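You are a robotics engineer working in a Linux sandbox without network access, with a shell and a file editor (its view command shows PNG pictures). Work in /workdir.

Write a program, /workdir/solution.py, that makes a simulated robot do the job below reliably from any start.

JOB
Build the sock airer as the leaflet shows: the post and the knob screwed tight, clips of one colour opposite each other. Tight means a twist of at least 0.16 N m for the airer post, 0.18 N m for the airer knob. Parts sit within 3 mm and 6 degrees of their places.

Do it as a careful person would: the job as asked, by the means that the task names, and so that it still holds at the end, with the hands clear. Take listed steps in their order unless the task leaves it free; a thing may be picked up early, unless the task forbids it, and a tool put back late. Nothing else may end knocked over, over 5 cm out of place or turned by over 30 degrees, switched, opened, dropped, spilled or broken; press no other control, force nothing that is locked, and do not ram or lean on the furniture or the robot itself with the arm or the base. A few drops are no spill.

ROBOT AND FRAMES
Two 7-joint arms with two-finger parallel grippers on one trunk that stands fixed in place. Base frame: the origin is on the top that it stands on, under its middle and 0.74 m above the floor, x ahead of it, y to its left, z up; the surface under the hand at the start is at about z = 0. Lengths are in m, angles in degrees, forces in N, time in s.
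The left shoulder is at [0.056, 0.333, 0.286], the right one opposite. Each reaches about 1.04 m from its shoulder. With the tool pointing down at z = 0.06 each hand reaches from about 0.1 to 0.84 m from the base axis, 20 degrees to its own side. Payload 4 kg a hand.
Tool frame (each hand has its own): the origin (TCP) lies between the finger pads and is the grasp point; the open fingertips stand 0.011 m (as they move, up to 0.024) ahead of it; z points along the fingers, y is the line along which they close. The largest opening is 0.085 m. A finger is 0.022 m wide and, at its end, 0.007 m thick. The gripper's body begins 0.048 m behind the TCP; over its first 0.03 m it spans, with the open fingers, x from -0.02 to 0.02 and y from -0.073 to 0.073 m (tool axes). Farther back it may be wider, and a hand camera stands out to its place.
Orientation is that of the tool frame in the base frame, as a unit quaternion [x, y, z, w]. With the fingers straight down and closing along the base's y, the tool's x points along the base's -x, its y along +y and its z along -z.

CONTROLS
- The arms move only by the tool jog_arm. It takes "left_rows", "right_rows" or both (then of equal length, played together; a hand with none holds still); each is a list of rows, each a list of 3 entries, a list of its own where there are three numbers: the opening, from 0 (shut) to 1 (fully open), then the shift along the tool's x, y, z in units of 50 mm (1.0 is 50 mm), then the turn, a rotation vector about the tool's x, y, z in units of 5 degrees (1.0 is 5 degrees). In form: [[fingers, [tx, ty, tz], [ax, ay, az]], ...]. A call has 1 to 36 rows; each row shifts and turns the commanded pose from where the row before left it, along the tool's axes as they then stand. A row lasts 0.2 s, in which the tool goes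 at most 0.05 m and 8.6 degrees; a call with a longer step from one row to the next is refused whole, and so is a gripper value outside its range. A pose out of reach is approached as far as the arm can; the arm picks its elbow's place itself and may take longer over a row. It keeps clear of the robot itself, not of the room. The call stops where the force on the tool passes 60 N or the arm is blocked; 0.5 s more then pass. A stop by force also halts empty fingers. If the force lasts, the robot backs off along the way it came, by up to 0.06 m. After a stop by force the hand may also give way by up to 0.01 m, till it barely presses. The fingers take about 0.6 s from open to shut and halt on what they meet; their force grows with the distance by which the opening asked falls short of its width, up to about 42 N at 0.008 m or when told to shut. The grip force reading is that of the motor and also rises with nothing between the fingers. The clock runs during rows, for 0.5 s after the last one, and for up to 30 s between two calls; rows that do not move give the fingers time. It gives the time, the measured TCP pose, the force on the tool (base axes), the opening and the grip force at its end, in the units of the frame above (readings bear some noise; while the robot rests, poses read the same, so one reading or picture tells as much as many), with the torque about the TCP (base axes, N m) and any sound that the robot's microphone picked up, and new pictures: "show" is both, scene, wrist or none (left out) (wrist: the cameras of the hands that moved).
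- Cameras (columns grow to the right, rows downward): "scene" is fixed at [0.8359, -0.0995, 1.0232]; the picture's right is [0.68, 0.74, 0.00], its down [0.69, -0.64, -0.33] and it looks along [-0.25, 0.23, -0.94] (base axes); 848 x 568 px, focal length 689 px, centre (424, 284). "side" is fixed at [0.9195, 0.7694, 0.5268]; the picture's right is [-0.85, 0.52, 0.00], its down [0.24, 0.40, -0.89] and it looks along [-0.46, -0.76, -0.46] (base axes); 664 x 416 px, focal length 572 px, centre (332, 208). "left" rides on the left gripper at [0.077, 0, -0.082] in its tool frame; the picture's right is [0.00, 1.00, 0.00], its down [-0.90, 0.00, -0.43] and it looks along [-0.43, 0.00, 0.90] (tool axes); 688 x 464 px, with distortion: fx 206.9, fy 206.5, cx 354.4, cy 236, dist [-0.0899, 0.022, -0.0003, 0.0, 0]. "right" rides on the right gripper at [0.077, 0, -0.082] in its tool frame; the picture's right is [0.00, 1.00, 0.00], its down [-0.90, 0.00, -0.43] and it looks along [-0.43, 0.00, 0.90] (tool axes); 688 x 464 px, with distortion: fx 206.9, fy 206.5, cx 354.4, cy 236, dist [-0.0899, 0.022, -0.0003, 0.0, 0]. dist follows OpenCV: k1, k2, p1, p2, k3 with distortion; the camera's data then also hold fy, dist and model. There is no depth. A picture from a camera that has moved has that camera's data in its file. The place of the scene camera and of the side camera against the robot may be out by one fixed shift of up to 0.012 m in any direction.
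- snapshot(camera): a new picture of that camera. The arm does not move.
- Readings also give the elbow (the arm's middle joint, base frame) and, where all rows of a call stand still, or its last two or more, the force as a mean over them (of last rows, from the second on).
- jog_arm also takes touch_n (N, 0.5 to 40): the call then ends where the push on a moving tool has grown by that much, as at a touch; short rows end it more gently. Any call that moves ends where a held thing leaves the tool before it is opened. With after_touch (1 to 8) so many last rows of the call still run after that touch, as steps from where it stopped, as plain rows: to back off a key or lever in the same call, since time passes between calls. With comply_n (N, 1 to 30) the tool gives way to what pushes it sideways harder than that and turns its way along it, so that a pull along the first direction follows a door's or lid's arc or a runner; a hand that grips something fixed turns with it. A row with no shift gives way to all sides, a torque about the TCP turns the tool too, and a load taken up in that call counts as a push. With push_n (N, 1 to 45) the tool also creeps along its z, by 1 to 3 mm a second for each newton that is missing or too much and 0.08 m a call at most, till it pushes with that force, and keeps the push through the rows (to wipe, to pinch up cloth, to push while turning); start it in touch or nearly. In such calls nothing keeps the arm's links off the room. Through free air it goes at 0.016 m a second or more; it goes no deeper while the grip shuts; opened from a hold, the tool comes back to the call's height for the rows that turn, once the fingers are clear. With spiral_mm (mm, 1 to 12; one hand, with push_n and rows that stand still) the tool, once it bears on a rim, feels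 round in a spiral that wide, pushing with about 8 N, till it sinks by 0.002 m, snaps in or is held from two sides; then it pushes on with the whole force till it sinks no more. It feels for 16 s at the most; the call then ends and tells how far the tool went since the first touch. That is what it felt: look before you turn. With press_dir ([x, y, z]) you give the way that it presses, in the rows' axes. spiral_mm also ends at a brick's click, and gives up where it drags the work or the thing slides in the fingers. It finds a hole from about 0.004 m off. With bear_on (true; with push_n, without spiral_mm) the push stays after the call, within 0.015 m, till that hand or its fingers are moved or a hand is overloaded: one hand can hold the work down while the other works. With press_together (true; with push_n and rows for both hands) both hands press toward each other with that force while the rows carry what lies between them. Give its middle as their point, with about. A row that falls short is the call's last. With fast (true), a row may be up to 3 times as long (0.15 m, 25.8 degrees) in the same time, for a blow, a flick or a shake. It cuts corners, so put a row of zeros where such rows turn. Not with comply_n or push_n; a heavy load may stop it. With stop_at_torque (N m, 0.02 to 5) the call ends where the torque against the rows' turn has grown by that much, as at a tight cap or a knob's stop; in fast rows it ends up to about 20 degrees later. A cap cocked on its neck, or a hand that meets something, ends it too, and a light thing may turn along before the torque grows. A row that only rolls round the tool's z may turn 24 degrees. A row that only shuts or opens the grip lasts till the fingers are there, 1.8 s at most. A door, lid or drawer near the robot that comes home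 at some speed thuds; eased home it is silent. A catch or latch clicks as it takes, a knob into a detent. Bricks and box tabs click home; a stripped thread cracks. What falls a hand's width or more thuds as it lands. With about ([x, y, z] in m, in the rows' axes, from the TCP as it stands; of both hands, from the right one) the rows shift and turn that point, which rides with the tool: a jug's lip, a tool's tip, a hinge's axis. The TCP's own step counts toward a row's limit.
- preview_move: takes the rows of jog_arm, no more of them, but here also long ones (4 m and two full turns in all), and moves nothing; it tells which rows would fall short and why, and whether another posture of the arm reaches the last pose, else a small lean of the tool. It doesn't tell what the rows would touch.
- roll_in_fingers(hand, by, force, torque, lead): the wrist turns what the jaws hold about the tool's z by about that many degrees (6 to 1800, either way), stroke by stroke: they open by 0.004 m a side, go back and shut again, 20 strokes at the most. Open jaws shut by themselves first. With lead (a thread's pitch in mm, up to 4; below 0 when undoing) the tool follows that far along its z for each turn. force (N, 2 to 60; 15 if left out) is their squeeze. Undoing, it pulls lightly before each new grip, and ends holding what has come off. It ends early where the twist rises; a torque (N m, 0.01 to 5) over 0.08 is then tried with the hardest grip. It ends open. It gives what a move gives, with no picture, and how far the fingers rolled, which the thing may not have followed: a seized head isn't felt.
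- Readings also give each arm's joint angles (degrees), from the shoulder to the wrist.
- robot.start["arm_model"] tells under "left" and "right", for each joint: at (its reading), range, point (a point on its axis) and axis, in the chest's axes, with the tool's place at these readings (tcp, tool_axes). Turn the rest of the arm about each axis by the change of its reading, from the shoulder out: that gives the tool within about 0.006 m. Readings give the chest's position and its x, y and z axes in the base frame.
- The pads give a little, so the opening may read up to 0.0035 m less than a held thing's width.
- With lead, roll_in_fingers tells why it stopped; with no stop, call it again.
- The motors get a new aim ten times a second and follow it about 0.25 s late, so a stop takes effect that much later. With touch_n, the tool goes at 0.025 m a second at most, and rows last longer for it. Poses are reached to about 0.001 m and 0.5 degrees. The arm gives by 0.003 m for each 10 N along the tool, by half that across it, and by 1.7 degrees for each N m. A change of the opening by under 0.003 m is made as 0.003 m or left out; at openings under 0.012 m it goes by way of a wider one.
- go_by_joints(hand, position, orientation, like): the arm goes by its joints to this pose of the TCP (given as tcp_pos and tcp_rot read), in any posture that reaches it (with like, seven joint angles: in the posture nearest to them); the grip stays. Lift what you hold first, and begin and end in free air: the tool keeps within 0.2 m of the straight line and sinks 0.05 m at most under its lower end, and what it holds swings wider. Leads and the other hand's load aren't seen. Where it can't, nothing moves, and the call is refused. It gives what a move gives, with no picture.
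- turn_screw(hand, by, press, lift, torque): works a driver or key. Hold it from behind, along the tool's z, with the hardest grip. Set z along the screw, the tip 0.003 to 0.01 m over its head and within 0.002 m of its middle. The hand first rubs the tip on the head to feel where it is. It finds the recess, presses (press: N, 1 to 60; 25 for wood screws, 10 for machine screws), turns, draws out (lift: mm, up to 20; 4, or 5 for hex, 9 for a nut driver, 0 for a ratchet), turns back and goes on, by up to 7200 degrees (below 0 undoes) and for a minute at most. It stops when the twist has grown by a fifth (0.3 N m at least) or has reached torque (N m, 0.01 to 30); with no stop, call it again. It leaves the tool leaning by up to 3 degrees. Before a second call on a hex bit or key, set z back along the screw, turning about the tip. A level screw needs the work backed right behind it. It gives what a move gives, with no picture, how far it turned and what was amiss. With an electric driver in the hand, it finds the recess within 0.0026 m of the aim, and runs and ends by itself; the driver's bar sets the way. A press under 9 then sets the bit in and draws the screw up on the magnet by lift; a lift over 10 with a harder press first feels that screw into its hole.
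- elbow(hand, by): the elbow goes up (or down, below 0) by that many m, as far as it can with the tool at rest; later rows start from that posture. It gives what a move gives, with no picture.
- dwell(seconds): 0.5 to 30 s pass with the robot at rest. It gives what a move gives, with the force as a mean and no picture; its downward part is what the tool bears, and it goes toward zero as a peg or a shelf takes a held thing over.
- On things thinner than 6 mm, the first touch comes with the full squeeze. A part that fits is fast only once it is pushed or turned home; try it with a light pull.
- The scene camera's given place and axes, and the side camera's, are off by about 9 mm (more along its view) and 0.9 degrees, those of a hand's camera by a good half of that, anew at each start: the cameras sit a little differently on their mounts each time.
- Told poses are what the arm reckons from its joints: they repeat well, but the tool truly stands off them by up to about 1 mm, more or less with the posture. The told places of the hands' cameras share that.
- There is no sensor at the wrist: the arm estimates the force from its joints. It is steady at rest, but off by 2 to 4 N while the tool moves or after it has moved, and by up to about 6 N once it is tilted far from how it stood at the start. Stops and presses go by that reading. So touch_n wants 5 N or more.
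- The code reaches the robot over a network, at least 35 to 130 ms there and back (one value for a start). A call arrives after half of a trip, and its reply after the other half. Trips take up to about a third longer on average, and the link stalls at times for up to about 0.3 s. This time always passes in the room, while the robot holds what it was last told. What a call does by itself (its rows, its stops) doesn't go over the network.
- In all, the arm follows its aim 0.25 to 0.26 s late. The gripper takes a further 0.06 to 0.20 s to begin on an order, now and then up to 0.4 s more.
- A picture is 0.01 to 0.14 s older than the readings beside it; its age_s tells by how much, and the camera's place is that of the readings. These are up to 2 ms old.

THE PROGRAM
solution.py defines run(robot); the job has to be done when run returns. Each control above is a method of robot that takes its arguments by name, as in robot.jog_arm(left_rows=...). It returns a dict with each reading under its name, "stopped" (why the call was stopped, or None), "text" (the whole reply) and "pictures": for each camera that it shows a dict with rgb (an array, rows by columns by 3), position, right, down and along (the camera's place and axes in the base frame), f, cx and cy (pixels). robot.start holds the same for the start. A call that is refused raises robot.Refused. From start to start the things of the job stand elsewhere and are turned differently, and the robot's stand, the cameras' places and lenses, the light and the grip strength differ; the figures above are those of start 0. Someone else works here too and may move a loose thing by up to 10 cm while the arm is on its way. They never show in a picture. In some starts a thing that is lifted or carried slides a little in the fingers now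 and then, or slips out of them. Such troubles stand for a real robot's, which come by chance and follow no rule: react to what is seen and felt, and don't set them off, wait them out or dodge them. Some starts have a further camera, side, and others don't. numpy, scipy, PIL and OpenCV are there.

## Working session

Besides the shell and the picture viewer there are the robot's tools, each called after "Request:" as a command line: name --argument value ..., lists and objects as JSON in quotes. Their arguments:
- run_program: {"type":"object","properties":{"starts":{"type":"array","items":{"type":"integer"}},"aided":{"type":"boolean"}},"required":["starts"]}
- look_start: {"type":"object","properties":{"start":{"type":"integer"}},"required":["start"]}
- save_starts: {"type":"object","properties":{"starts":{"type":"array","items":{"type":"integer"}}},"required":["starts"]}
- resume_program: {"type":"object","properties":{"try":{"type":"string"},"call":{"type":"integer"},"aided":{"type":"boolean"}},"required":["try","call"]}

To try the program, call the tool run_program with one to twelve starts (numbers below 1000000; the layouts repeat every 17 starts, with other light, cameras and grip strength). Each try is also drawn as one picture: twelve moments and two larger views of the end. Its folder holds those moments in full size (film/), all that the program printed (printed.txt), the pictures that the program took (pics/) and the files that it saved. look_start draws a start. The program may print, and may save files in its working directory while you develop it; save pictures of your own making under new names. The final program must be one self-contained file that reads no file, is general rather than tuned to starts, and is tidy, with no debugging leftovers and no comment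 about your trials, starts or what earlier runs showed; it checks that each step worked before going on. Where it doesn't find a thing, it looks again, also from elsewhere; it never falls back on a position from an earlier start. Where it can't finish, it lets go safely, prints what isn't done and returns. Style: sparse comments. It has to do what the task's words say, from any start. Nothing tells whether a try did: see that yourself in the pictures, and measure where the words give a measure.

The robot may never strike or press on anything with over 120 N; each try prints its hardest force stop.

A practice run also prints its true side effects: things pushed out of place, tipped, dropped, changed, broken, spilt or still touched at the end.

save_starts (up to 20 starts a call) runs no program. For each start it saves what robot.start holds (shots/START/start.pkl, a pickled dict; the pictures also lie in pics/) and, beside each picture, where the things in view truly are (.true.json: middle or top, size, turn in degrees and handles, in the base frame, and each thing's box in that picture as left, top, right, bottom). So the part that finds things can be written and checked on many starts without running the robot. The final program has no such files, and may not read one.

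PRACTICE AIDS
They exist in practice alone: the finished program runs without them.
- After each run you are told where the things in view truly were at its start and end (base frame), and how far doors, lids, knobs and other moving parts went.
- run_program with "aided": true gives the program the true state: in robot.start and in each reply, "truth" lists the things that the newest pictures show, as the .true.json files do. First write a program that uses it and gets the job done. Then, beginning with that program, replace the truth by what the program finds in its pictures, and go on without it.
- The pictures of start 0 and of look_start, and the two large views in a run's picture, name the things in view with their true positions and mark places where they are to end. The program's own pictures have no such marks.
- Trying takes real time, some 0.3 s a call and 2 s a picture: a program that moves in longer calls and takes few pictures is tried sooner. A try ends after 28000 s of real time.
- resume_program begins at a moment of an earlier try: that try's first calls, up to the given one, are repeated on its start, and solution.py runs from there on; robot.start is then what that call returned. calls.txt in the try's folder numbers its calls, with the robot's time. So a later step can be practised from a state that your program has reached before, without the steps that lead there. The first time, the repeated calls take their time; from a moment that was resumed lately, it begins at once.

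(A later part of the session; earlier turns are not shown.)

```bash
cd /workdir && sed -n 960,1430p solution.py
```

```text
    def prepare_right(self):
        self.axis = self.find(self.right, 'the foot', spot_foot, self.axis)[1][0][:2, 3]
        view, (hub, *_) = self.find(self.right, 'the hub', spot_hub, POST_TRAY)
        posts = spot_post(view)
        self.calibrate(self.right, place(hub[:2, 3], floor_at(view, hub[:2, 3]), bearing(hub[:2, 0])),
                       100 if posts and lying(posts[0]) else 185)

    def prepare_left(self):
        self.look_at_airer(self.right)
        self.make_way(self.left)
        self.calibrate(self.left, self.base() @ shift(z=COLLAR), 200)

    # ------------------------------------------------------------ taking

    def grasp(self, hand, tool, width, slack, height=CLEAR, part=None):
        """Closes the fingers at this pose. False if something was in their way."""
        hand.set_gap(width + slack)
        hand.travel(hand.above(tool), height)
        if part and fit(*part, [hand.snap()], (1, 1, 1, 0, 0, 0), (1.5, 1.5, 0, 0, 0, 0))[1] < 0.33:
            raise Trouble('a part is not where it was')
        if hand.feel(tool, 3, 7) or hand.pose[2, 3] < tool[2, 3] + 2:
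            hand.set_gap(0)
            if hand.gap < width - 4.5:
                raise Trouble('the fingers did not close on the part')
            if hand.gap < width + 2:
                return True
            hand.let_go(slack)
        hand.rise(height)
        return False

    def hold(self, hand, tool, width, slack):
        if not self.grasp(hand, tool, width, slack):
            raise Trouble('the fingers cannot get round the part')

    def nudge(self, hand, tool, gap, points):
        """Pushes a part away from the tray's wall, with the fingertips just above the rim."""
        tool = shift(z=max(0, RIM + 4 - carry(tool, (0, 0, finger_reach(gap)))[2])) @ tool
        goal = max((tool @ shift(y=-18), tool @ shift(y=18)),
                   key=lambda goal: norm(points - goal[:2, 3], axis=1).min() - self.crowding(goal))
        hand.set_gap(gap)
        hand.travel(hand.above(tool))
        if hand.feel(tool, 3, 7):
            hand.feel(goal, 1.5)
        hand.withdraw()

    def take(self, hand, shape, pose, grips, height, points=None):
        """Takes a part by the first of the grips (tool, width, slack) that has room among these points."""
        def tightness(grip):
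            tool, width, slack = grip
            return 0 if points is None else self.crowding(tool) - min(1.5, room(tool, width + slack, points))

        grips = [grip for grip in grips if self.crowding(grip[0]) <= MARGIN]
        for tool, width, slack in sorted(grips, key=tightness)[:3]:
            brushes = max(map(self.crowding, hand.path(tool, 38))) > self.crowding(tool) + 5
            if self.grasp(hand, tool, width, slack, CLEAR if brushes else height, (shape, pose)):
                hand.load, hand.held = shape, centred(inv(hand.pose) @ pose)
                hand.width, hand.source = hand.gap, hand.pose
                return hand.move(shift(z=25) @ hand.aim, 8)
        if grips and points is not None:
            self.nudge(hand, grips[0][0], grips[0][1] + 12, points)
        raise Trouble('the fingers find no room beside the part')

    def take_round(self, hand, shape, pose, depth, width, points):
        headings = hand.outward(pose[:3, 3]) + np.arange(60, 301, 30)
        headings = sorted(headings, key=lambda heading: abs(wrap(heading - heading_of(hand.pose))))
        turns = np.array(headings) - bearing(pose[:2, 0])
        grips = [(pose @ pinch((0, 0, depth), turn, width), width, 10) for turn in turns]
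        self.take(hand, shape, pose, grips, 80, points)

    def take_post(self, hand):
        self.look_at_airer(hand)
        view, (pose, *_) = self.find(hand, 'the post', spot_post, POST_TRAY)
        if not lying(pose):
            heading = hand.easy_heading(pose[:3, 3])
            pose = self.confirmed(refit_post(hand.look(carry(pose, (0, 0, 90)), 200, heading, lead=0.3), pose))
            return self.take(hand, POST, pose, [(pointing(carry(pose, (0, 0, 99)), heading), 30, 16)], 190)
        points = obstacles(view, carry(pose, (0, 0, 43)))
        middle, heading = carry(pose, (0, 0, 65)), bearing(pose[:2, 2])
        view = self.close_look(hand, middle, 170)
        found = refit_post(view, pose)
        if found[1] < 0.6:
            found = refit_askew([self.close_look(hand, middle + carry(yaw(heading), (0, 50, 0)), 190), view], heading)
        pose = self.confirmed(found)
        heading, lean = bearing(-pose[:2, 2]), np.clip(87 - tilt(pose) - SLANT, -30, 0)
        grips = [(ahead(pinch(carry(pose, (0, 0, along)) - (0, 0, depth), heading, width, lean), 3), width, 7)
                 for along, depth, width in ((79, 10, 30), (46, 8.4, 22), (38, 8, 22), (30, 7.6, 22))]
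        self.take(hand, POST, pose, grips, 110, points)
        hand.rise(200)

    def take_hub(self, hand):
        view, (pose, *_) = self.find(hand, 'the hub', spot_hub, POST_TRAY)
        points = obstacles(view, pose[:3, 3])
        headings = [hand.easy_heading(pose[:3, 3], bearing(pose[:2, 0]) + np.array([k, k + 180])) for k in (0, 90)]
        view = self.close_look(hand, carry(pose, (0, 0, 20)), 150, headings)
        pose = self.confirmed(refit_flat(view, HUB, pose, 5))
        turns = 90 * np.round((np.array(headings) - bearing(pose[:2, 0])) / 90)
        self.take(hand, HUB, pose, [(pose @ pinch((0, 0, 3), turn, 56), 56, 9) for turn in turns], 80, points)

    def take_arm(self, hand):
        poses = self.find(hand, 'an arm', lambda view: spot_arms(view, self.standing()), ARM_TRAY, RACK)[1]
        pose = min(poses, key=lambda pose: pose[0, 3])
        view = self.close_look(hand, carry(pose, (60, 0, 28)), 150, [bearing(-pose[:2, 0])])
        pose = self.confirmed(fit(ARM, pose, [view], TURNING, (4, 4, 0, 0, 0, 0)))
        self.take(hand, ARM, pose, [(pinch(carry(pose, (5, 0, 19)), bearing(-pose[:2, 0]), 13), 13, 12)], 130)

    def take_disc(self, hand):
        view, (pose, *_) = self.find(hand, 'the lock disc', spot_disc, POST_TRAY)
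        points = obstacles(view, pose[:3, 3])
        view = self.close_look(hand, carry(pose, (0, 0, 10)), 150)
        self.take_round(hand, DISC, self.confirmed(refit_flat(view, DISC, pose)), 1.3, 54, points)

    def take_knob(self, hand):
        view, (pose, *_) = self.find(hand, 'the knob', lambda view: spot_knob(view, self.standing()), POST_TRAY)
        middle = carry(pose, (0, 0, 10))
        points, floor = obstacles(view, middle), floor_at(view, middle)
        view = self.close_look(hand, middle, 145)
        poses = spot_knob(view, self.standing())
        pose = self.confirmed(refit_knob(view, poses[0]) if poses else (None, 0), 0.42)
        if not lying(pose):
            return self.take_round(hand, KNOB, pose, 3, 30, points)
        tool = pinch((*carry(pose, (0, 0, 12))[:2], floor + 6.5), bearing(-pose[:2, 2]), 30, -SLANT)
        self.take(hand, KNOB, pose, [(ahead(tool, 1), 30, 12)], 100)

    def take_clip(self, hand, colour, lean, turn):
        """Takes a clip with the hand turned so far from the peg, which hangs square to the rack."""
        spot = partial(spot_clips, colour=colour, among=self.standing())
        _, (pose, *_) = self.find(hand, f'the {colour} clip', spot, ARM_TRAY, RACK)
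        view = self.close_look(hand, carry(pose, (0, 0, 78)), 140, (-90, 90))
        pose = self.confirmed(fit(CAP, pose, [view], SLIDING, (7, 7, 0, 0, 0, 0)))
        rail = self.confirmed(fit(RAIL, pose, [view], (0.5, 0.5, 0, 0, 0, 90), (0, 0, 0, 0, 0, 90)), 0.15)
        heading = hand.easy_heading(pose[:3, 3], bearing(rail[:2, 1]) + turn + np.array([0, 180]))
        pose = place(pose[:2, 3], pose[2, 3], heading - turn)
        tips = carry(pose, (0, 0, 67 + 11 * np.sin(np.radians(lean))))
        self.take(hand, CLIP, pose, [(ahead(pinch(tips, heading, 26, lean), -lean / 5), 26, 10)], 130)
        hand.move(shift(z=55) @ hand.aim, 12)

    @staticmethod
    def confirmed(found, least=0.5):
        if found[1] < least:
            raise Trouble('a part is not where it was')
        return found[0]

    # ------------------------------------------------------------ setting

    def view_load(self, hand):
        """Takes a picture and finds the held part in it, also after it has slid between the pads."""
        view = hand.snap()
        pose, pads, among = view.tool @ hand.held, view.tool @ shift(z=15), self.standing()
        found = fit(hand.load, pose, [view], (0.7, 0.7, 0.7, 0.7, 0.7, 0.7), about=pads, among=among)
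        for turn, aside, play, enough in ((0, 1.5, 0, 0.85), (0, 0, 10, 0.85), (20, 0, 10, 0.55), (-20, 0, 10, 0.55)):
            if found[1] < enough:
                guess = pads @ pitch(turn) @ inv(pads) @ pose
                slid = fit(hand.load, guess, [view], (5, 1, 5, 0.7, 5, 0.7), (10, aside, 12, 0, play, 0), pads, among)
                found = slid if slid[1] > found[1] + 0.06 else found
        if found[1] < 0.35:
            raise Trouble('the part is not in the fingers as it should be')
        hand.held = inv(view.tool) @ found[0]
        view.screens.append((hand.load, found[0]))
        return view

    def follow(self, views, leaning):
        """Finds the airer from all views. Unless the hand hides it, the last one must show it where it was."""
        axis = self.axis
        if not leaning:
            self.locate(views[-1:], 2)
            if norm(self.axis - axis) > 6:
                raise Trouble('the airer has moved')
        self.axis, heading = axis, self.heading  # the hub turns freely, so only the last view tells its heading
        self.locate(views, 1)
        self.heading = heading

    def set_in(self, hand, seat, entry, headings, press, slack):
        """Lowers the held part onto its seat, which it begins to enter so far above it."""
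        def tool_at(height):
            pivot = frame((self.base() @ seat)[:3, 3])
            tool = shift(z=height) @ self.base() @ seat @ inv(hand.held)
            return tool if heading is None else pivot @ yaw(heading - heading_of(tool)) @ inv(pivot) @ tool

        def shortfall():
            self.view_load(hand)
            return hand.pose[2, 3] - tool_at(0)[2, 3]

        leaning, over = tilt(inv(hand.held)) < 138, max(entry, self.top - seat[2, 3]) + 18
        heading = None if headings is None else hand.easy_heading(self.axis, headings)
        if heading is not None and leaning:
            for heading in np.sign(hand.shoulder[1]) * np.array([70, 85, 100]):
                if not hand.overreach(shift(30) @ tool_at(over)):
                    break
        views = []
        for offset in ((150, 85), (150, -85)) if leaning else ((77, 0),):
            hand.travel(ahead(tool_at(over), *offset), tool_at(over)[2, 3])
            views.append(self.view_load(hand))
            self.locate(views[-1:])
        hand.move(tool_at(over), 25)
        if leaning:
            hand.move(ahead(tool_at(entry + 16), -17), 12)
            views.append(self.view_load(hand))
            self.follow(views, leaning)
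        if leaning or over > entry + 30:
            hand.move(tool_at(entry + 16), 12)
        for _ in range(3):
            if not hand.feel(tool_at(entry + 5), 1.2):
                hand.move(shift(z=6) @ hand.aim, 3)
            self.follow(views + [self.view_load(hand)], leaning)
            off = untwist(inv(tool_at(entry + 5) @ hand.held) @ hand.pose @ hand.held)
            if norm(off[:2]) < 1.2 and norm(off[3:]) < 1.5:
                break
        hand.feel(tool_at(entry + 3), 0.25)
        if hand.feel(tool_at(entry - 4), 0.4):
            hand.feel(tool_at(-press), 1.2)
        short = shortfall()
        if press > 0 and min(slack, 3) < short < entry + 3:
            hand.play([hand.aim] * 5, push_n=8, spiral_mm=4 if leaning else 2.5, press_dir=(-hand.pose[2, :3]).tolist())
            short = shortfall()
        if short > slack or (hand.load is POST and short < -3.3):  # that deep, the post stands beside the stud
            hand.move(shift(z=entry + 8 - short) @ hand.aim, 5)
            raise Trouble('the part does not go in')

    def mount(self, hand, take, shape, seat, entry, headings=None, colour=None, press=5, slack=3):
        """Fetches a part, sets it on the airer and makes sure that it sits there."""
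        if hand.load or hand.source is None or not self.sits(hand, shape, seat, colour):
            if not hand.load:
                take(hand)
            self.set_in(hand, seat, entry, headings, press, slack)
            hand.let_go(8 if shape is ARM else 14)
            if not self.sits(hand, shape, seat, colour):
                raise Trouble('the part does not sit in its place')
        hand.source = None
        self.built.append((shape, seat))

    # ------------------------------------------------------------ screwing

    def run_down(self, hand, tool):
        """Rolls the part down its thread till it bears."""
        self.hold(hand, tool, 30, 14)
        for _ in range(3):
            hand.call('roll_in_fingers', hand=hand.side, by=1440, force=20, torque=0.12, lead=1.5)
            if hand.stopped:
                break
        hand.set_gap(44)
        hand.withdraw()

    def wrench(self, hand, angle, press, **stop):
        """Turns the gripped part and lets go. True if it ends firm. A press keeps pads and foot from slipping."""
        if press:  # aimed a little inward, since the arm yields outward under a push
            way = (carry(yaw(hand.outward(self.axis)), (-0.17, 0, -0.985)) @ hand.pose[:3, :3]).tolist()
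            hand.play([hand.aim] * 6, press_dir=way, **press)
            hand.opening = 0
            hand.play([hand.aim] * 4, press_dir=way, **press)
        hand.play([hand.aim @ yaw(part * angle / 28) for part in range(1, 29)], **stop, **press)
        loaded, halted = hand.torque[2], 'torque' in (hand.stopped or '')
        hand.set_gap(46)
        return halted or loaded - hand.torque[2] > FIRM

    def tighten(self, hand, presses, limit):
        if not any(self.wrench(hand, 42, press, stop_at_torque=limit) for press in presses):
            raise Trouble('the part does not get tight')
        hand.withdraw()

    def settle(self, hand, shape, z):
        """Notes that a part is screwed down to this height, and checks it."""
        hand.move(shift(z=35) @ hand.aim)
        self.built = [part for part in self.built if part[0] is not shape] + [(shape, shift(z=z))]
        if self.refit(hand.snap(), shape, shift(z=z))[0] > 2.5:
            raise Trouble('the part is not screwed down')

    # ------------------------------------------------------------ the steps

    def set_post(self):
        z = BOSS + 5  # where its thread begins
        self.mount(self.right, self.take_post, POST, shift(z=z), STUD_TOP - z, ANY_HEADING, slack=1.8)
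        self.top = POST_TOP + 5

    def run_post_down(self):
        heading = self.right.outward(self.axis) + 180
        self.look_at_airer(self.right, heading)
        self.run_down(self.right, pointing((*self.axis, COLLAR + 14), heading))

    def tighten_post(self):
        hand, heading = self.right, self.right.outward(self.axis) + 210
        self.look_at_airer(hand, heading)
        self.hold(hand, pointing((*self.axis, POST_TOP - PALM + 6), heading), 30, 16)
        self.tighten(hand, [{}, PRESS], 0.55)
        self.settle(hand, POST, BOSS)

    def set_hub(self):
        self.heading = self.left.outward(self.axis) + 45
        self.mount(self.right, self.take_hub, HUB, shift(z=COLLAR), POST_TOP - COLLAR,
                   self.heading + np.arange(0, 360, 90))
        self.built[-1], self.mark = (HUB, shift(z=COLLAR)), (HUB, COLLAR)

    def set_arm(self, number):
        self.mount(self.left, self.take_arm, ARM, ARM_SEATS[number], 18, slack=6)

    def set_disc(self):
        self.mount(self.right, self.take_disc, DISC, shift(z=ARM_TOP + 0.7), POST_TOP - ARM_TOP,
                   self.heading + np.arange(45, 360, 90))
        self.mark = (DISC, ARM_TOP + 0.7)

    def set_knob(self):
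        z = DISC_TOP + 3  # where its thread begins
        self.mount(self.right, self.take_knob, KNOB, shift(z=z), POST_TOP - z, ANY_HEADING, 'teal')
        self.top = KNOB_TOP + 3

    def run_knob_down(self):
        heading = self.right.outward(self.axis) + 180
        self.look_at_airer(self.right, heading)
        self.run_down(self.right, pinch((*self.axis, DISC_TOP + 6), heading, 30))

    def loop_grip(self, turn):
        """The right hand's pose on the knob's loop that leaves the wrist room for this turn."""
        heading = self.right.outward(self.axis) + 180 + 0.7 * turn
        wire = loop_heading(self.look_at_airer(self.right, heading), self.axis)
        return pinch((*self.axis, DISC_TOP + 23.5), heading + wrap(wire - heading, 180), 4)

    def tighten_knob(self):
        self.hold(self.right, self.loop_grip(42), 4.5, 16)
        self.tighten(self.right, [PRESS], 0.75)
        self.settle(self.right, KNOB, DISC_TOP)
        self.clamped = True

    def loosen_knob(self):
        """The left hand holds an arm meanwhile, or the post would come loose instead."""
        tool = self.loop_grip(-90)
        eye = max((self.base() @ seat @ shift(EYE - 5, 0, 15) for seat in self.arm_seats), key=lambda eye: eye[1, 3])
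        self.hold(self.left, pinch(eye[:3, 3], bearing(-eye[:2, 0]), 28, -40), 28, 30)
        self.hold(self.right, tool, 4.5, 16)
        self.wrench(self.right, -90, PRESS)
        self.right.withdraw()
        self.left.let_go(20)

    def mark_cross(self):
        self.cross = cross_of(self.arm_seats)
        self.mark = (self.cross, 0)

    def arm_skews(self, hand):
        """Finds the hub and tells how far each arm is turned in its socket."""
        self.mark_cross()
        view = self.look_at_airer(hand)
        self.mark = (HUB, COLLAR)
        self.locate([view], 2)
        arm_seats, among = [], self.standing(ARM)
        for seat in ARM_SEATS:
            found = fit(ARM, self.base() @ seat, [view], (0.4, 0.4, 0.5, 0, 0, 9), (0, 0, 0, 0, 0, 10), among=among)
            arm_seats.append(inv(self.base()) @ self.confirmed(found))
        self.built = [part for part in self.built if part[0] is not ARM] + [(ARM, seat) for seat in arm_seats]
        self.arm_seats = arm_seats
        return skews_of(arm_seats)

    def turn_knob(self, angle):
        hand = self.right
        heading = hand.outward(self.axis) + 180 + angle / 2
        self.look_at_airer(hand, heading)
        self.hold(hand, pinch((*self.axis, DISC_TOP + 5), heading, 30), 30, 14)
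        hand.play([hand.aim @ yaw(part * angle / 24) for part in range(1, 25)])
        hand.let_go(14)

    def pinch_eyes(self):
        hand = min((self.left, self.right), key=lambda hand: norm(hand.shoulder[:2] - self.axis))
        for seat, skew in zip(ARM_SEATS, self.arm_skews(self.right)):
            if abs(skew) > 1.3:
                self.look_at_airer(hand)
                eye = self.base() @ seat @ shift(EYE, 0, 17)
                heading = hand.easy_heading(eye[:3, 3], bearing(eye[:2, 0]) + np.array([0, 180]))
                if self.grasp(hand, pinch(eye[:3, 3], heading, 28), 28, 30):
                    hand.let_go(20)

    def align_arms(self):
        """The knob can drag the arms round in their sockets. Then it is eased, and they are pinched back."""
        for allowed in (2.6, 3, 3):
            if np.abs(self.arm_skews(self.right)).max() < allowed:
                break
            self.turn_knob(-120)
            self.pinch_eyes()
            self.turn_knob(120)

    def clamp_anew(self):
        self.clamped = False
        for step in (self.loosen_knob, self.pinch_eyes):
            with suppress(Trouble):
                step()
            self.get_clear()
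        for step in (self.run_knob_down, self.align_arms, self.tighten_knob):
            self.persist(step)

    def check_arms(self):
        """The last turn of the knob can drag the arms as well."""
        for _ in range(3):
            if self.clamped and np.abs(self.arm_skews(self.right)).max() < 3.3:
                break
            self.clamp_anew()

    def find_eyes(self):
        self.arm_skews(self.left)
        self.mark_cross()

    def clip_seat(self, number):
        return self.arm_seats[number] @ shift(EYE, 0, 28 - 66)

    def set_clip(self, number):
        hand, seat, colour = self.left, self.clip_seat(number), CLIP_COLOURS[number]
        cap = carry(self.base() @ seat, (0, 0, 67 + 76))
        facing = hand.outward(cap) + 180
        lean = next((lean for lean in (0, 10, 20) if not hand.overreach(pinch(cap, facing, 26, lean))), 30)
        turn = facing - bearing((self.base() @ seat)[:2, 0])
        take = partial(self.take_clip, colour=colour, lean=lean, turn=turn)
        self.mount(hand, take, CLIP, seat, 66, colour=colour, press=-1, slack=7)

    def finish(self):
        if np.abs(skews_of(self.arm_seats)).max() > 3.7:
            raise Trouble('an arm has turned in its socket')
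        for number, colour in enumerate(CLIP_COLOURS[:3]):
            if not self.sits(self.left, CLIP, self.clip_seat(number), colour):
                raise Trouble(f'one of the {colour} clips is no longer in its eye')
        self.left.park()

    def steps(self):
        return [('finding the parts', self.prepare_right),
                ('setting the post on the foot', self.set_post),
                ('screwing the post down', self.run_post_down),
                ('tightening the post', self.tighten_post),
                ('setting the hub', self.set_hub),
                ('finding the hub again', self.prepare_left),
                *((f'setting arm {n + 1}', partial(self.set_arm, n)) for n in range(4)),
                ('setting the lock disc', self.set_disc),
                ('setting the knob', self.set_knob),
                ('screwing the knob down', self.run_knob_down),
                ('lining up the arms', self.align_arms),
                ('tightening the knob', self.tighten_knob),
                ('checking the arms', self.check_arms),
                ('finding the eyes', self.find_eyes),
                *((f'hanging clip {n + 1}', partial(self.set_clip, n)) for n in range(4)),
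                ('the last check', self.finish)]

    def get_clear(self):
        for hand in (self.left, self.right):
            hand.get_clear()

    def persist(self, step):
        for attempt in range(ATTEMPTS):
            try:
                if attempt:
                    self.get_clear()
                if attempt == ATTEMPTS // 2:  # a fresh grip may do better
                    self.left.put_back()
                    self.right.put_back()
                return step()
            except Trouble:
                if attempt == ATTEMPTS - 1:
                    raise

    def give_up(self):
        for hand in (self.left, self.right):
            for action in (hand.get_clear, hand.put_back, hand.park):
                try:
                    action()
                except Trouble as trouble:
                    print(trouble)


def run(robot):
    job = Job(robot)
    steps = job.steps()
    for number, (_, step) in enumerate(steps):
        try:
            job.persist(step)
        except Trouble as trouble:
            job.give_up()
            print(f'Stopped, as {trouble}. Not done:', ', '.join(name for name, _ in steps[number:]))
            return
    print('The airer is built.')
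```

```bash
cd /workdir; ls src; cat build.py; cat dev.py | head -220
```

```text
a_core.py
b_parts.py
c_hand.py
d_find.py
e_job.py
# joins src/*.py into one self-contained file
import glob,re,sys
s=''.join(open(f).read() for f in sorted(glob.glob('/workdir/src/[a-z]_*.py')))
s=re.sub(r'(?m)^ *note\(.*\)\n','',s)
s=s.replace("except Trouble as trouble:\n                if attempt","except Trouble:\n                if attempt")
open(sys.argv[1] if len(sys.argv)>1 else '/workdir/solution.py','w').write(s)
# development harness: runs src/*.py with logging, saved views and checkpoints
import sys,glob,pickle,re,time,traceback,os
import numpy as np
sys.path.insert(0,'/workdir')
np.set_printoptions(precision=2,suppress=True,linewidth=220)
G={}
ROOT='/workdir/src'
def load():
    for f in sorted(glob.glob(ROOT+'/[a-z]_*.py')): exec(compile(open(f).read(),f,'exec'),G)
    return G
LOG=[]; STATE={'calls':0,'time':0,'pics':0}
def extra(r): return ' | '.join(l for l in r['text'].split('\n') if l and not re.match(r'(left|right)_|chest|time',l))[:400]
def fmt(a):
    if isinstance(a,dict) and 'text' in a: return extra(a)
    if isinstance(a,(float,np.floating)): return f'{a:.2f}'
    return str(a)
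def log(*a):
    LOG.append(f"[{STATE['calls']} t{STATE['time']:.0f} p{STATE['pics']}] "+' '.join(map(fmt,a)))
    open('log.txt','a').write(LOG[-1]+'\n')
class Wrap:
    def __init__(s,r): s._r=r; s.start=r.start; s.Refused=r.Refused
    def __getattr__(s,n):
        f=getattr(s._r,n)
        def g(**k):
            STATE['calls']+=1; r=f(**k); STATE['time']=r.get('time',STATE['time'])
            if n=='dwell': pass
            elif n!='snapshot':
                h='left' if 'left_rows' in k or k.get('hand')=='left' else 'right'
                o={a:b for a,b in k.items() if 'rows' not in a and a not in('hand','position','orientation','like','press_dir')}
                log('   ',n,h[0],len(k.get(h+'_rows',[])),o or '',np.array(r[h+'_tcp_pos'])*1000,'F',r[h+'_force'],'Tz',r[h+'_torque'][2],'w',round(r[h+'_width']*1000,1),'q',np.round(r[h+'_joint angles']).astype(int),r['stopped'] or '',*( [r] if re.search('sound|heard|thud|click|crack',r['text']) else []))
            else: STATE['last']=r
            return r
        return g
def instrument():
    G['note']=lambda *a:log('NOTE',*a)
    H=G['Hand']; snap=H.snap
    def mysnap(self):
        v=snap(self); STATE['pics']+=1; v.n=STATE['pics']; p=dict(STATE['last']['pictures'][self.side]); p.pop('rgb')
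        pickle.dump(dict(pic=p,jpg=G['cv2'].imencode('.png',STATE['last']['pictures'][self.side]['rgb'])[1],tool=self.pose,bracket=self.bracket,gap=self.gap,mount=self.errors.copy(),side=self.side,joints=self.joints,truth=STATE['last'].get('truth')),open(f'v{v.n:03d}.pkl','wb')); return v
    H.snap=mysnap
    fit=G['fit']; names={id(v):k for k,v in G.items() if isinstance(v,G['Shape'])}
    def myfit(shape,pose,views,sigma,*a,**k):
        p,s=fit(shape,pose,views,sigma,*a,**k); d=G['untwist'](np.linalg.inv(pose)@p)
        log('  fit',names.get(id(shape),'CROSS'),[v.n for v in views],f'{s:.2f}',p[:3,3],'tilt',G['tilt'](p),'hd',G['bearing'](p[:2,0]),'d',d,*(['mount',k['errors']] if k.get('errors') is not None else []))
        FITS.append((names.get(id(shape),'CROSS'),[v.n for v in views],p,s,pose)); return p,s
    G['fit']=myfit
FITS=[]
def pack(job):
    names={id(v):k for k,v in G.items() if isinstance(v,G['Shape'])}
    d={k:v for k,v in job.__dict__.items() if k not in('left','right','built','mark','cross','dice')}; d['mark']=(names.get(id(job.mark[0]),'CROSS'),job.mark[1])
    d['built']=[(names[id(s)],p) for s,p in getattr(job,'built',[])]
    d['hands']={h:{k:getattr(getattr(job,h),k) for k in('errors','opening','bracket','skew')} for h in('left','right')}
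    return d
def make(robot,ck=None,at=None):
    load(); instrument()
    if ck:
        st=pickle.load(open(ck,'rb')); am=st['arm_model']; r=robot.dwell(seconds=0.5); r['arm_model']=am; r['pictures']={h:dict(position=[0,0,0],right=[1,0,0],down=[0,1,0],along=[0,0,1]) for h in('left','right')}; robot.start=r
        STATE['calls']=(at or st['calls'])+1
    w=Wrap(robot); job=G['Job'](w)
    if ck:
        d=st['job']
        for h,v in d.pop('hands').items(): getattr(job,h).__dict__.update(v); getattr(job,h).read(r)
        b=d.pop('built'); job.__dict__.update(d); job.cross=G['cross_of'](job.arm_seats) if job.mark[0]=='CROSS' else None; job.mark=(G.get(job.mark[0],job.cross),job.mark[1])
        if b: job.built=[(G[n],p) for n,p in b]
    return job,w
def checkpoint(job,w,name):
    pickle.dump(dict(job=pack(job),calls=STATE['calls'],arm_model=w.start['arm_model']),open(f'ck_{name}.pkl','wb'))
def main(robot,first=0,last=99,ck=None,after=None,at=None):
    job,w=make(robot,ck,at)
    try:
        for i,(name,step) in enumerate(job.steps()):
            if first<=i<=last:
                checkpoint(job,w,i); log('STEP',i,name); job.persist(step)
            if i==last+1: checkpoint(job,w,i); log('STEP',i)
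        if after: after(job,w)
    except Exception as e:
        log('FAIL',repr(e),traceback.format_exc().split('\n')[-7:-1] if not isinstance(e,G['Trouble']) else [l.strip()[-40:] for l in traceback.format_exc().split('\n') if 'File' in l])
    pickle.dump(FITS,open('fits.pkl','wb'))
    print('\n'.join(l[:90] for l in LOG if re.search('FAIL',l))[:300])
def truth(): 
    return {x['name'].split()[-1]:x for x in (STATE['last'].get('truth') or []) if 'centre' in x}
def yaws(tag):
    T=truth(); arms=[round(G['wrap'](x['yaw']-T['hub']['yaw'],90)) for x in STATE['last']['truth'] if x['name']=='airer arm' and 'centre' in x] if 'hub' in T else ''
    log('EXP',tag,*[f"{k} {T[k]['yaw']:.0f}" for k in('foot','post','hub','disc','knob') if k in T],arms)
def knob_experiment(job,w):
    g=type('g',(),G); hand,heading=job.right,job.right.outward(job.axis)+240
    wire=g.loop_heading(job.look_at_airer(hand,heading),job.axis); yaws('before')
    job.grasp(hand,g.pinch((*job.axis,g.DISC_TOP+23.5),heading+g.wrap(wire-heading,180),4),4.5,16)
    for k in range(9):
        hand.play([hand.aim@g.yaw(a) for a in(1.5,3,4.5,5)]); hand.rest(); loaded=hand.torque[2]; aim=hand.aim
        hand.set_gap(20); free=hand.torque[2]; hand.snap(); yaws(f'step {k} twist {loaded-free:.2f}'); hand.aim=aim; hand.set_gap(0)
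    hand.set_gap(20); press=dict(push_n=20,bear_on=True)
    for k in range(4):
        hand.play([hand.aim]*6,**press); hand.opening=0; hand.play([hand.aim]*4,**press); base=hand.torque[2]
        hand.play([hand.aim@g.yaw(a) for a in np.arange(1,9)*1.5],stop_at_torque=0.9,**press); loaded=hand.torque[2]; st=bool(hand.stopped)
        hand.set_gap(20); free=hand.torque[2]; hand.snap(); yaws(f'press {k} twist {loaded-free:.2f} {loaded-base:.2f} {st}')
    hand.withdraw(); job.arm_skews(hand); yaws('end')
def skew_experiment(job,w):
    g=type('g',(),G); hand=job.right
    job.arm_skews(hand); yaws('rundown')
    for k in range(2):
        job.turn_knob(-120); sk=job.arm_skews(hand); yaws('eased')
        if k==0:
            h=min((job.left,job.right),key=lambda h:g.norm(h.shoulder[:2]-job.axis)); job.look_at_airer(h)
            bar=job.base()@g.ARM_SEATS[0]@g.shift(45,0,20)@g.yaw(5); heading=h.easy_heading(bar[:3,3],g.bearing(bar[:2,0])+np.array([0,180]))
            if job.grasp(h,g.pinch(g.carry(bar,(0,3,0)),heading,13),13,22): h.let_go(22)
            sk=job.arm_skews(hand); yaws('skewed')
        if np.abs(sk).max()>1.3: job.pinch_arms(sk); job.arm_skews(hand); yaws('pinched')
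        job.turn_knob(120); job.arm_skews(hand); yaws('redone')
    for i,(name,step) in enumerate(job.steps()):
        if i>=14: checkpoint(job,w,i); log('STEP',i,name); job.persist(step)
def leaflet(job,w):
    g=type('g',(),G); hand=job.right; job.make_way(hand); hand.set_gap(0)
    for y in (-170,-30,95):
        hand.travel(g.pointing((440,y+70,120),90),200)
        for x,z in ((385,35),(360,22)):
            tool=g.frame((x,y+70,z))@g.pitch(28)@g.pointing((0,0,0),90)
            hand.move(tool,15); hand.snap()
        hand.move(g.shift(60,0,90)@hand.aim)
def dropper(robot,plan,last,first=0,attempts=12):
    """plan: {shape name: (times, most calls)}; lets the part go at a random moment of its carry."""
    def hook(job,w):
        rng=np.random.default_rng(int(abs(np.sum(robot.start['right_tcp_pos']))*1e4)+int(np.sum(robot.start['pictures']['right']['rgb'][::9,::9])))
        H=G['Hand']; orig=H.call; G['ATTEMPTS']=attempts; todo={G[k]:list(rng.integers(1,n+1,t)) for k,(t,n) in plan.items()}
        def call(self,control,**k):
            q=todo.get(self.load)
            if control=='jog_arm' and q and 'push_n' not in k:
                q[0]-=1
                if q[0]<=0:
                    q.pop(0); key=self.side+'_rows'; rows=[list(r) for r in k[key]]; rows=rows[:rng.integers(1,len(rows)+1)+2]
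                    for r in rows[-3:]: r[0]=min(1,(self.width+7)/85)
                    orig(self,'jog_arm',**{key:rows}); orig(self,'jog_arm',**{key:[[0,[0,0,0],[0,0,0]]]*3}); log('NOTE DROP',self.pose[:3,3].round()); return
            orig(self,control,**k)
        H.call=call
        for i,(name,step) in enumerate(job.steps()):
            if first<=i<=last:
                checkpoint(job,w,i); log('STEP',i,name)
                try: job.persist(step)
                except G['Trouble'] as e:
                    log('FAIL',str(e)[:60]); job.give_up(); return
    main(robot,0,-1,after=hook)
def push_experiment(job,w):
    g=type('g',(),G); hand=min((job.left,job.right),key=lambda h:g.norm(h.shoulder[:2]-job.axis))
    def push(k,angle):
        eye=job.base()@g.ARM_SEATS[k]@g.yaw(angle)@g.shift(g.EYE,0,17)
        heading=hand.easy_heading(eye[:3,3],g.bearing(eye[:2,0])+np.array([0,180]))
        if job.grasp(hand,g.pinch(eye[:3,3],heading,28),28,30):
            hand.let_go(20)
    def look(tag):
        sk=job.arm_skews(hand); yaws(f'{tag} {sk.round(1)} hub {job.heading:.1f} {job.axis.round(1)}'); return sk
    sk=look('start')
    for k,angle in ((0,-7),(1,-7),(2,5),(3,-9)):
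        push(k,angle); sk=look(f'skewed {k} {angle}')
        for i in range(3):
            if abs(sk[k])<1: break
            push(k,-0.5*i*sk[k]); sk=look(f'pinched {k}')
    r=job.right; heading=r.outward(job.axis)+150
    wire=g.loop_heading(job.look_at_airer(r,heading),job.axis)
    job.grasp(r,g.pinch((*job.axis,g.DISC_TOP+23.5),heading+g.wrap(wire-heading,180),4),4.5,16)
    way=(g.carry(g.yaw(r.outward(job.axis)),(-0.17,0,-0.985))@r.pose[:3,:3]).tolist()
    r.play([r.aim]*6,press_dir=way,**g.PRESS); r.opening=0; r.play([r.aim]*4,press_dir=way,**g.PRESS)
    r.play([r.aim@g.yaw(-a) for a in np.arange(1,29)*1.5],**g.PRESS); loaded=r.torque[2]; r.set_gap(46); log('EXP undo twist',loaded-r.torque[2]); r.withdraw()
    look('undone'); job.tighten_knob(); look('retightened')
def anew_experiment(job,w,times=3):
    g=type('g',(),G)
    def look(tag):
        sk=job.arm_skews(job.right); yaws(f'{tag} {sk.round(1)} {job.axis.round(1)}'); return sk
    look('start')
    for k in range(times):
        checkpoint(job,w,f'x{k}')
        try: job.loosen_knob()
        except G['Trouble'] as e: log('NOTE TROUBLE',e)
        job.get_clear(); look('loosened'); job.pinch_eyes(); job.get_clear()
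        job.persist(job.run_knob_down); look('rundown'); job.persist(job.align_arms); job.persist(job.tighten_knob); look('tight')
def shuffle(robot,last=99,gap=12):
    """Lays the tray's parts and the foot out anew, then runs a fresh job on that."""
    def hook(job,w):
        g=type('g',(),G); hand=job.right
        rng=np.random.default_rng(int(np.sum(robot.start['pictures']['right']['rgb'][::9,::9])))
        job.persist(job.prepare_right)
        hand.look((510,-280,0),317); T=truth(); tray=T['tray']
        tray=[x for x in STATE['last']['truth'] if x['name']=='airer post tray'][0]
        TR=g.place(1000*np.array(tray['centre'][:2]),0,tray['yaw'])
        disc=lambda c,r:np.array([c+np.array([x,y]) for x in np.arange(-r,r+1,2.) for y in np.arange(-r,r+1,2.) if x*x+y*y<=r*r])
        C=lambda n:1000*np.array(T[n]['centre'][:2])
        taken={'hub':disc(C('hub'),36),'disc':disc(C('disc'),27),'knob':disc(C('knob'),22),'peg':disc(g.carry(TR,(-50,75,0))[:2],4)}
        for name,take in (('post',job.take_post),('knob',job.take_knob),('hub',job.take_hub),('disc',job.take_disc)):
            if name=='post' and T['post']['centre'][2]>0.04: taken['post']=disc(C('post'),16); continue
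            job.persist(lambda:take(hand)); pose=hand.source@hand.held
            pts=g.carry(pose,hand.load.edges(g.carry(g.inv(pose),pose[:3,3]+(0,0,999)))[0])
            if name=='knob' and g.lying(pose): pts=np.r_[pts,g.carry(pose,[(0,y,39) for y in(-10,0,10)]+[(x,0,39) for x in(-10,10)])]
            mid=pts.mean(0)*(1,1,0); others=np.concatenate([v for k,v in taken.items() if k!=name]); turn=rng.uniform(-180,180)
            for n in range(5000):
                if n%300==299: turn=rng.uniform(-180,180)
                M=g.frame(g.carry(TR,(rng.uniform(-100,100),rng.uniform(-120,120),0)))@g.yaw(turn)@g.frame(-mid)
                p=g.carry(M,pts); q=np.abs(g.carry(g.inv(TR),p))
                if q[:,0].max()<106 and q[:,1].max()<126 and g.norm(p[::3,None,:2]-others[::2],axis=2).min()>gap and g.norm(others-p[:,:2].mean(0),axis=1).min()>gap: break
            else: M=np.eye(4); p=pts
            tool=M@hand.source; log('NOTE LAY',name,round(turn),g.carry(g.inv(TR),p).mean(0)[:2].round())
            hand.travel(g.shift(z=30)@tool,200); hand.feel(g.shift(z=0.5)@tool,2,6); hand.let_go(7); hand.source=None; hand.rise(235)
            hull=G['cv2'].convexHull(p[:,:2].astype(np.float32)); grid=disc(p[:,:2].mean(0).round(),85)
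            taken[name]=np.array([x for x in grid if G['cv2'].pointPolygonTest(hull,tuple(map(float,x)),False)>=0])
        job.look_at_airer(hand); R=[x for x in STATE['last']['truth'] if x['name']=='airer arm tray']
        low=1000*tray['centre'][1]+114+20+64+12; high=(1000*R[0]['centre'][1]-114-20-64-12) if R else job.axis[1]
        to=np.array([np.clip(job.axis[0]+rng.uniform(-45,45),430,548),rng.uniform(min(low,job.axis[1]),max(high,job.axis[1]))])
        tool=g.pinch((*job.axis,18),hand.easy_heading(job.axis),28); job.hold(hand,tool,28,20)
        hand.move(g.shift(z=8)@hand.aim,5); hand.move(g.frame((*(to-job.axis),0))@hand.aim,10); hand.feel(g.shift(z=-8)@hand.aim,1.5); hand.let_go(20); log('NOTE LAY foot',to.round())
        hand.set_gap(85); hand.travel(g.pointing((500,-150,250),0)); 
        r=robot.dwell(seconds=1); r['arm_model']=w.start['arm_model']; r['pictures']={h:robot.snapshot(camera=h)['pictures'][h] for h in('left','right')}; w.start=r
        job=G['Job'](w)
        for i,(name,step) in enumerate(job.steps()):
            if i<=last:
                checkpoint(job,w,i); log('STEP',i,name)
                try: job.persist(step)
                except G['Trouble'] as e:
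                    log('FAIL',str(e)[:60]); job.give_up(); return
    main(robot,0,-1,after=hook)
def regrip(robot,names=('POST','HUB','ARM','DISC','KNOB','CLIP'),last=17):
    """The first grip of each kind of part is declared bad, so that it is put back and taken anew."""
    def hook(job,w):
```

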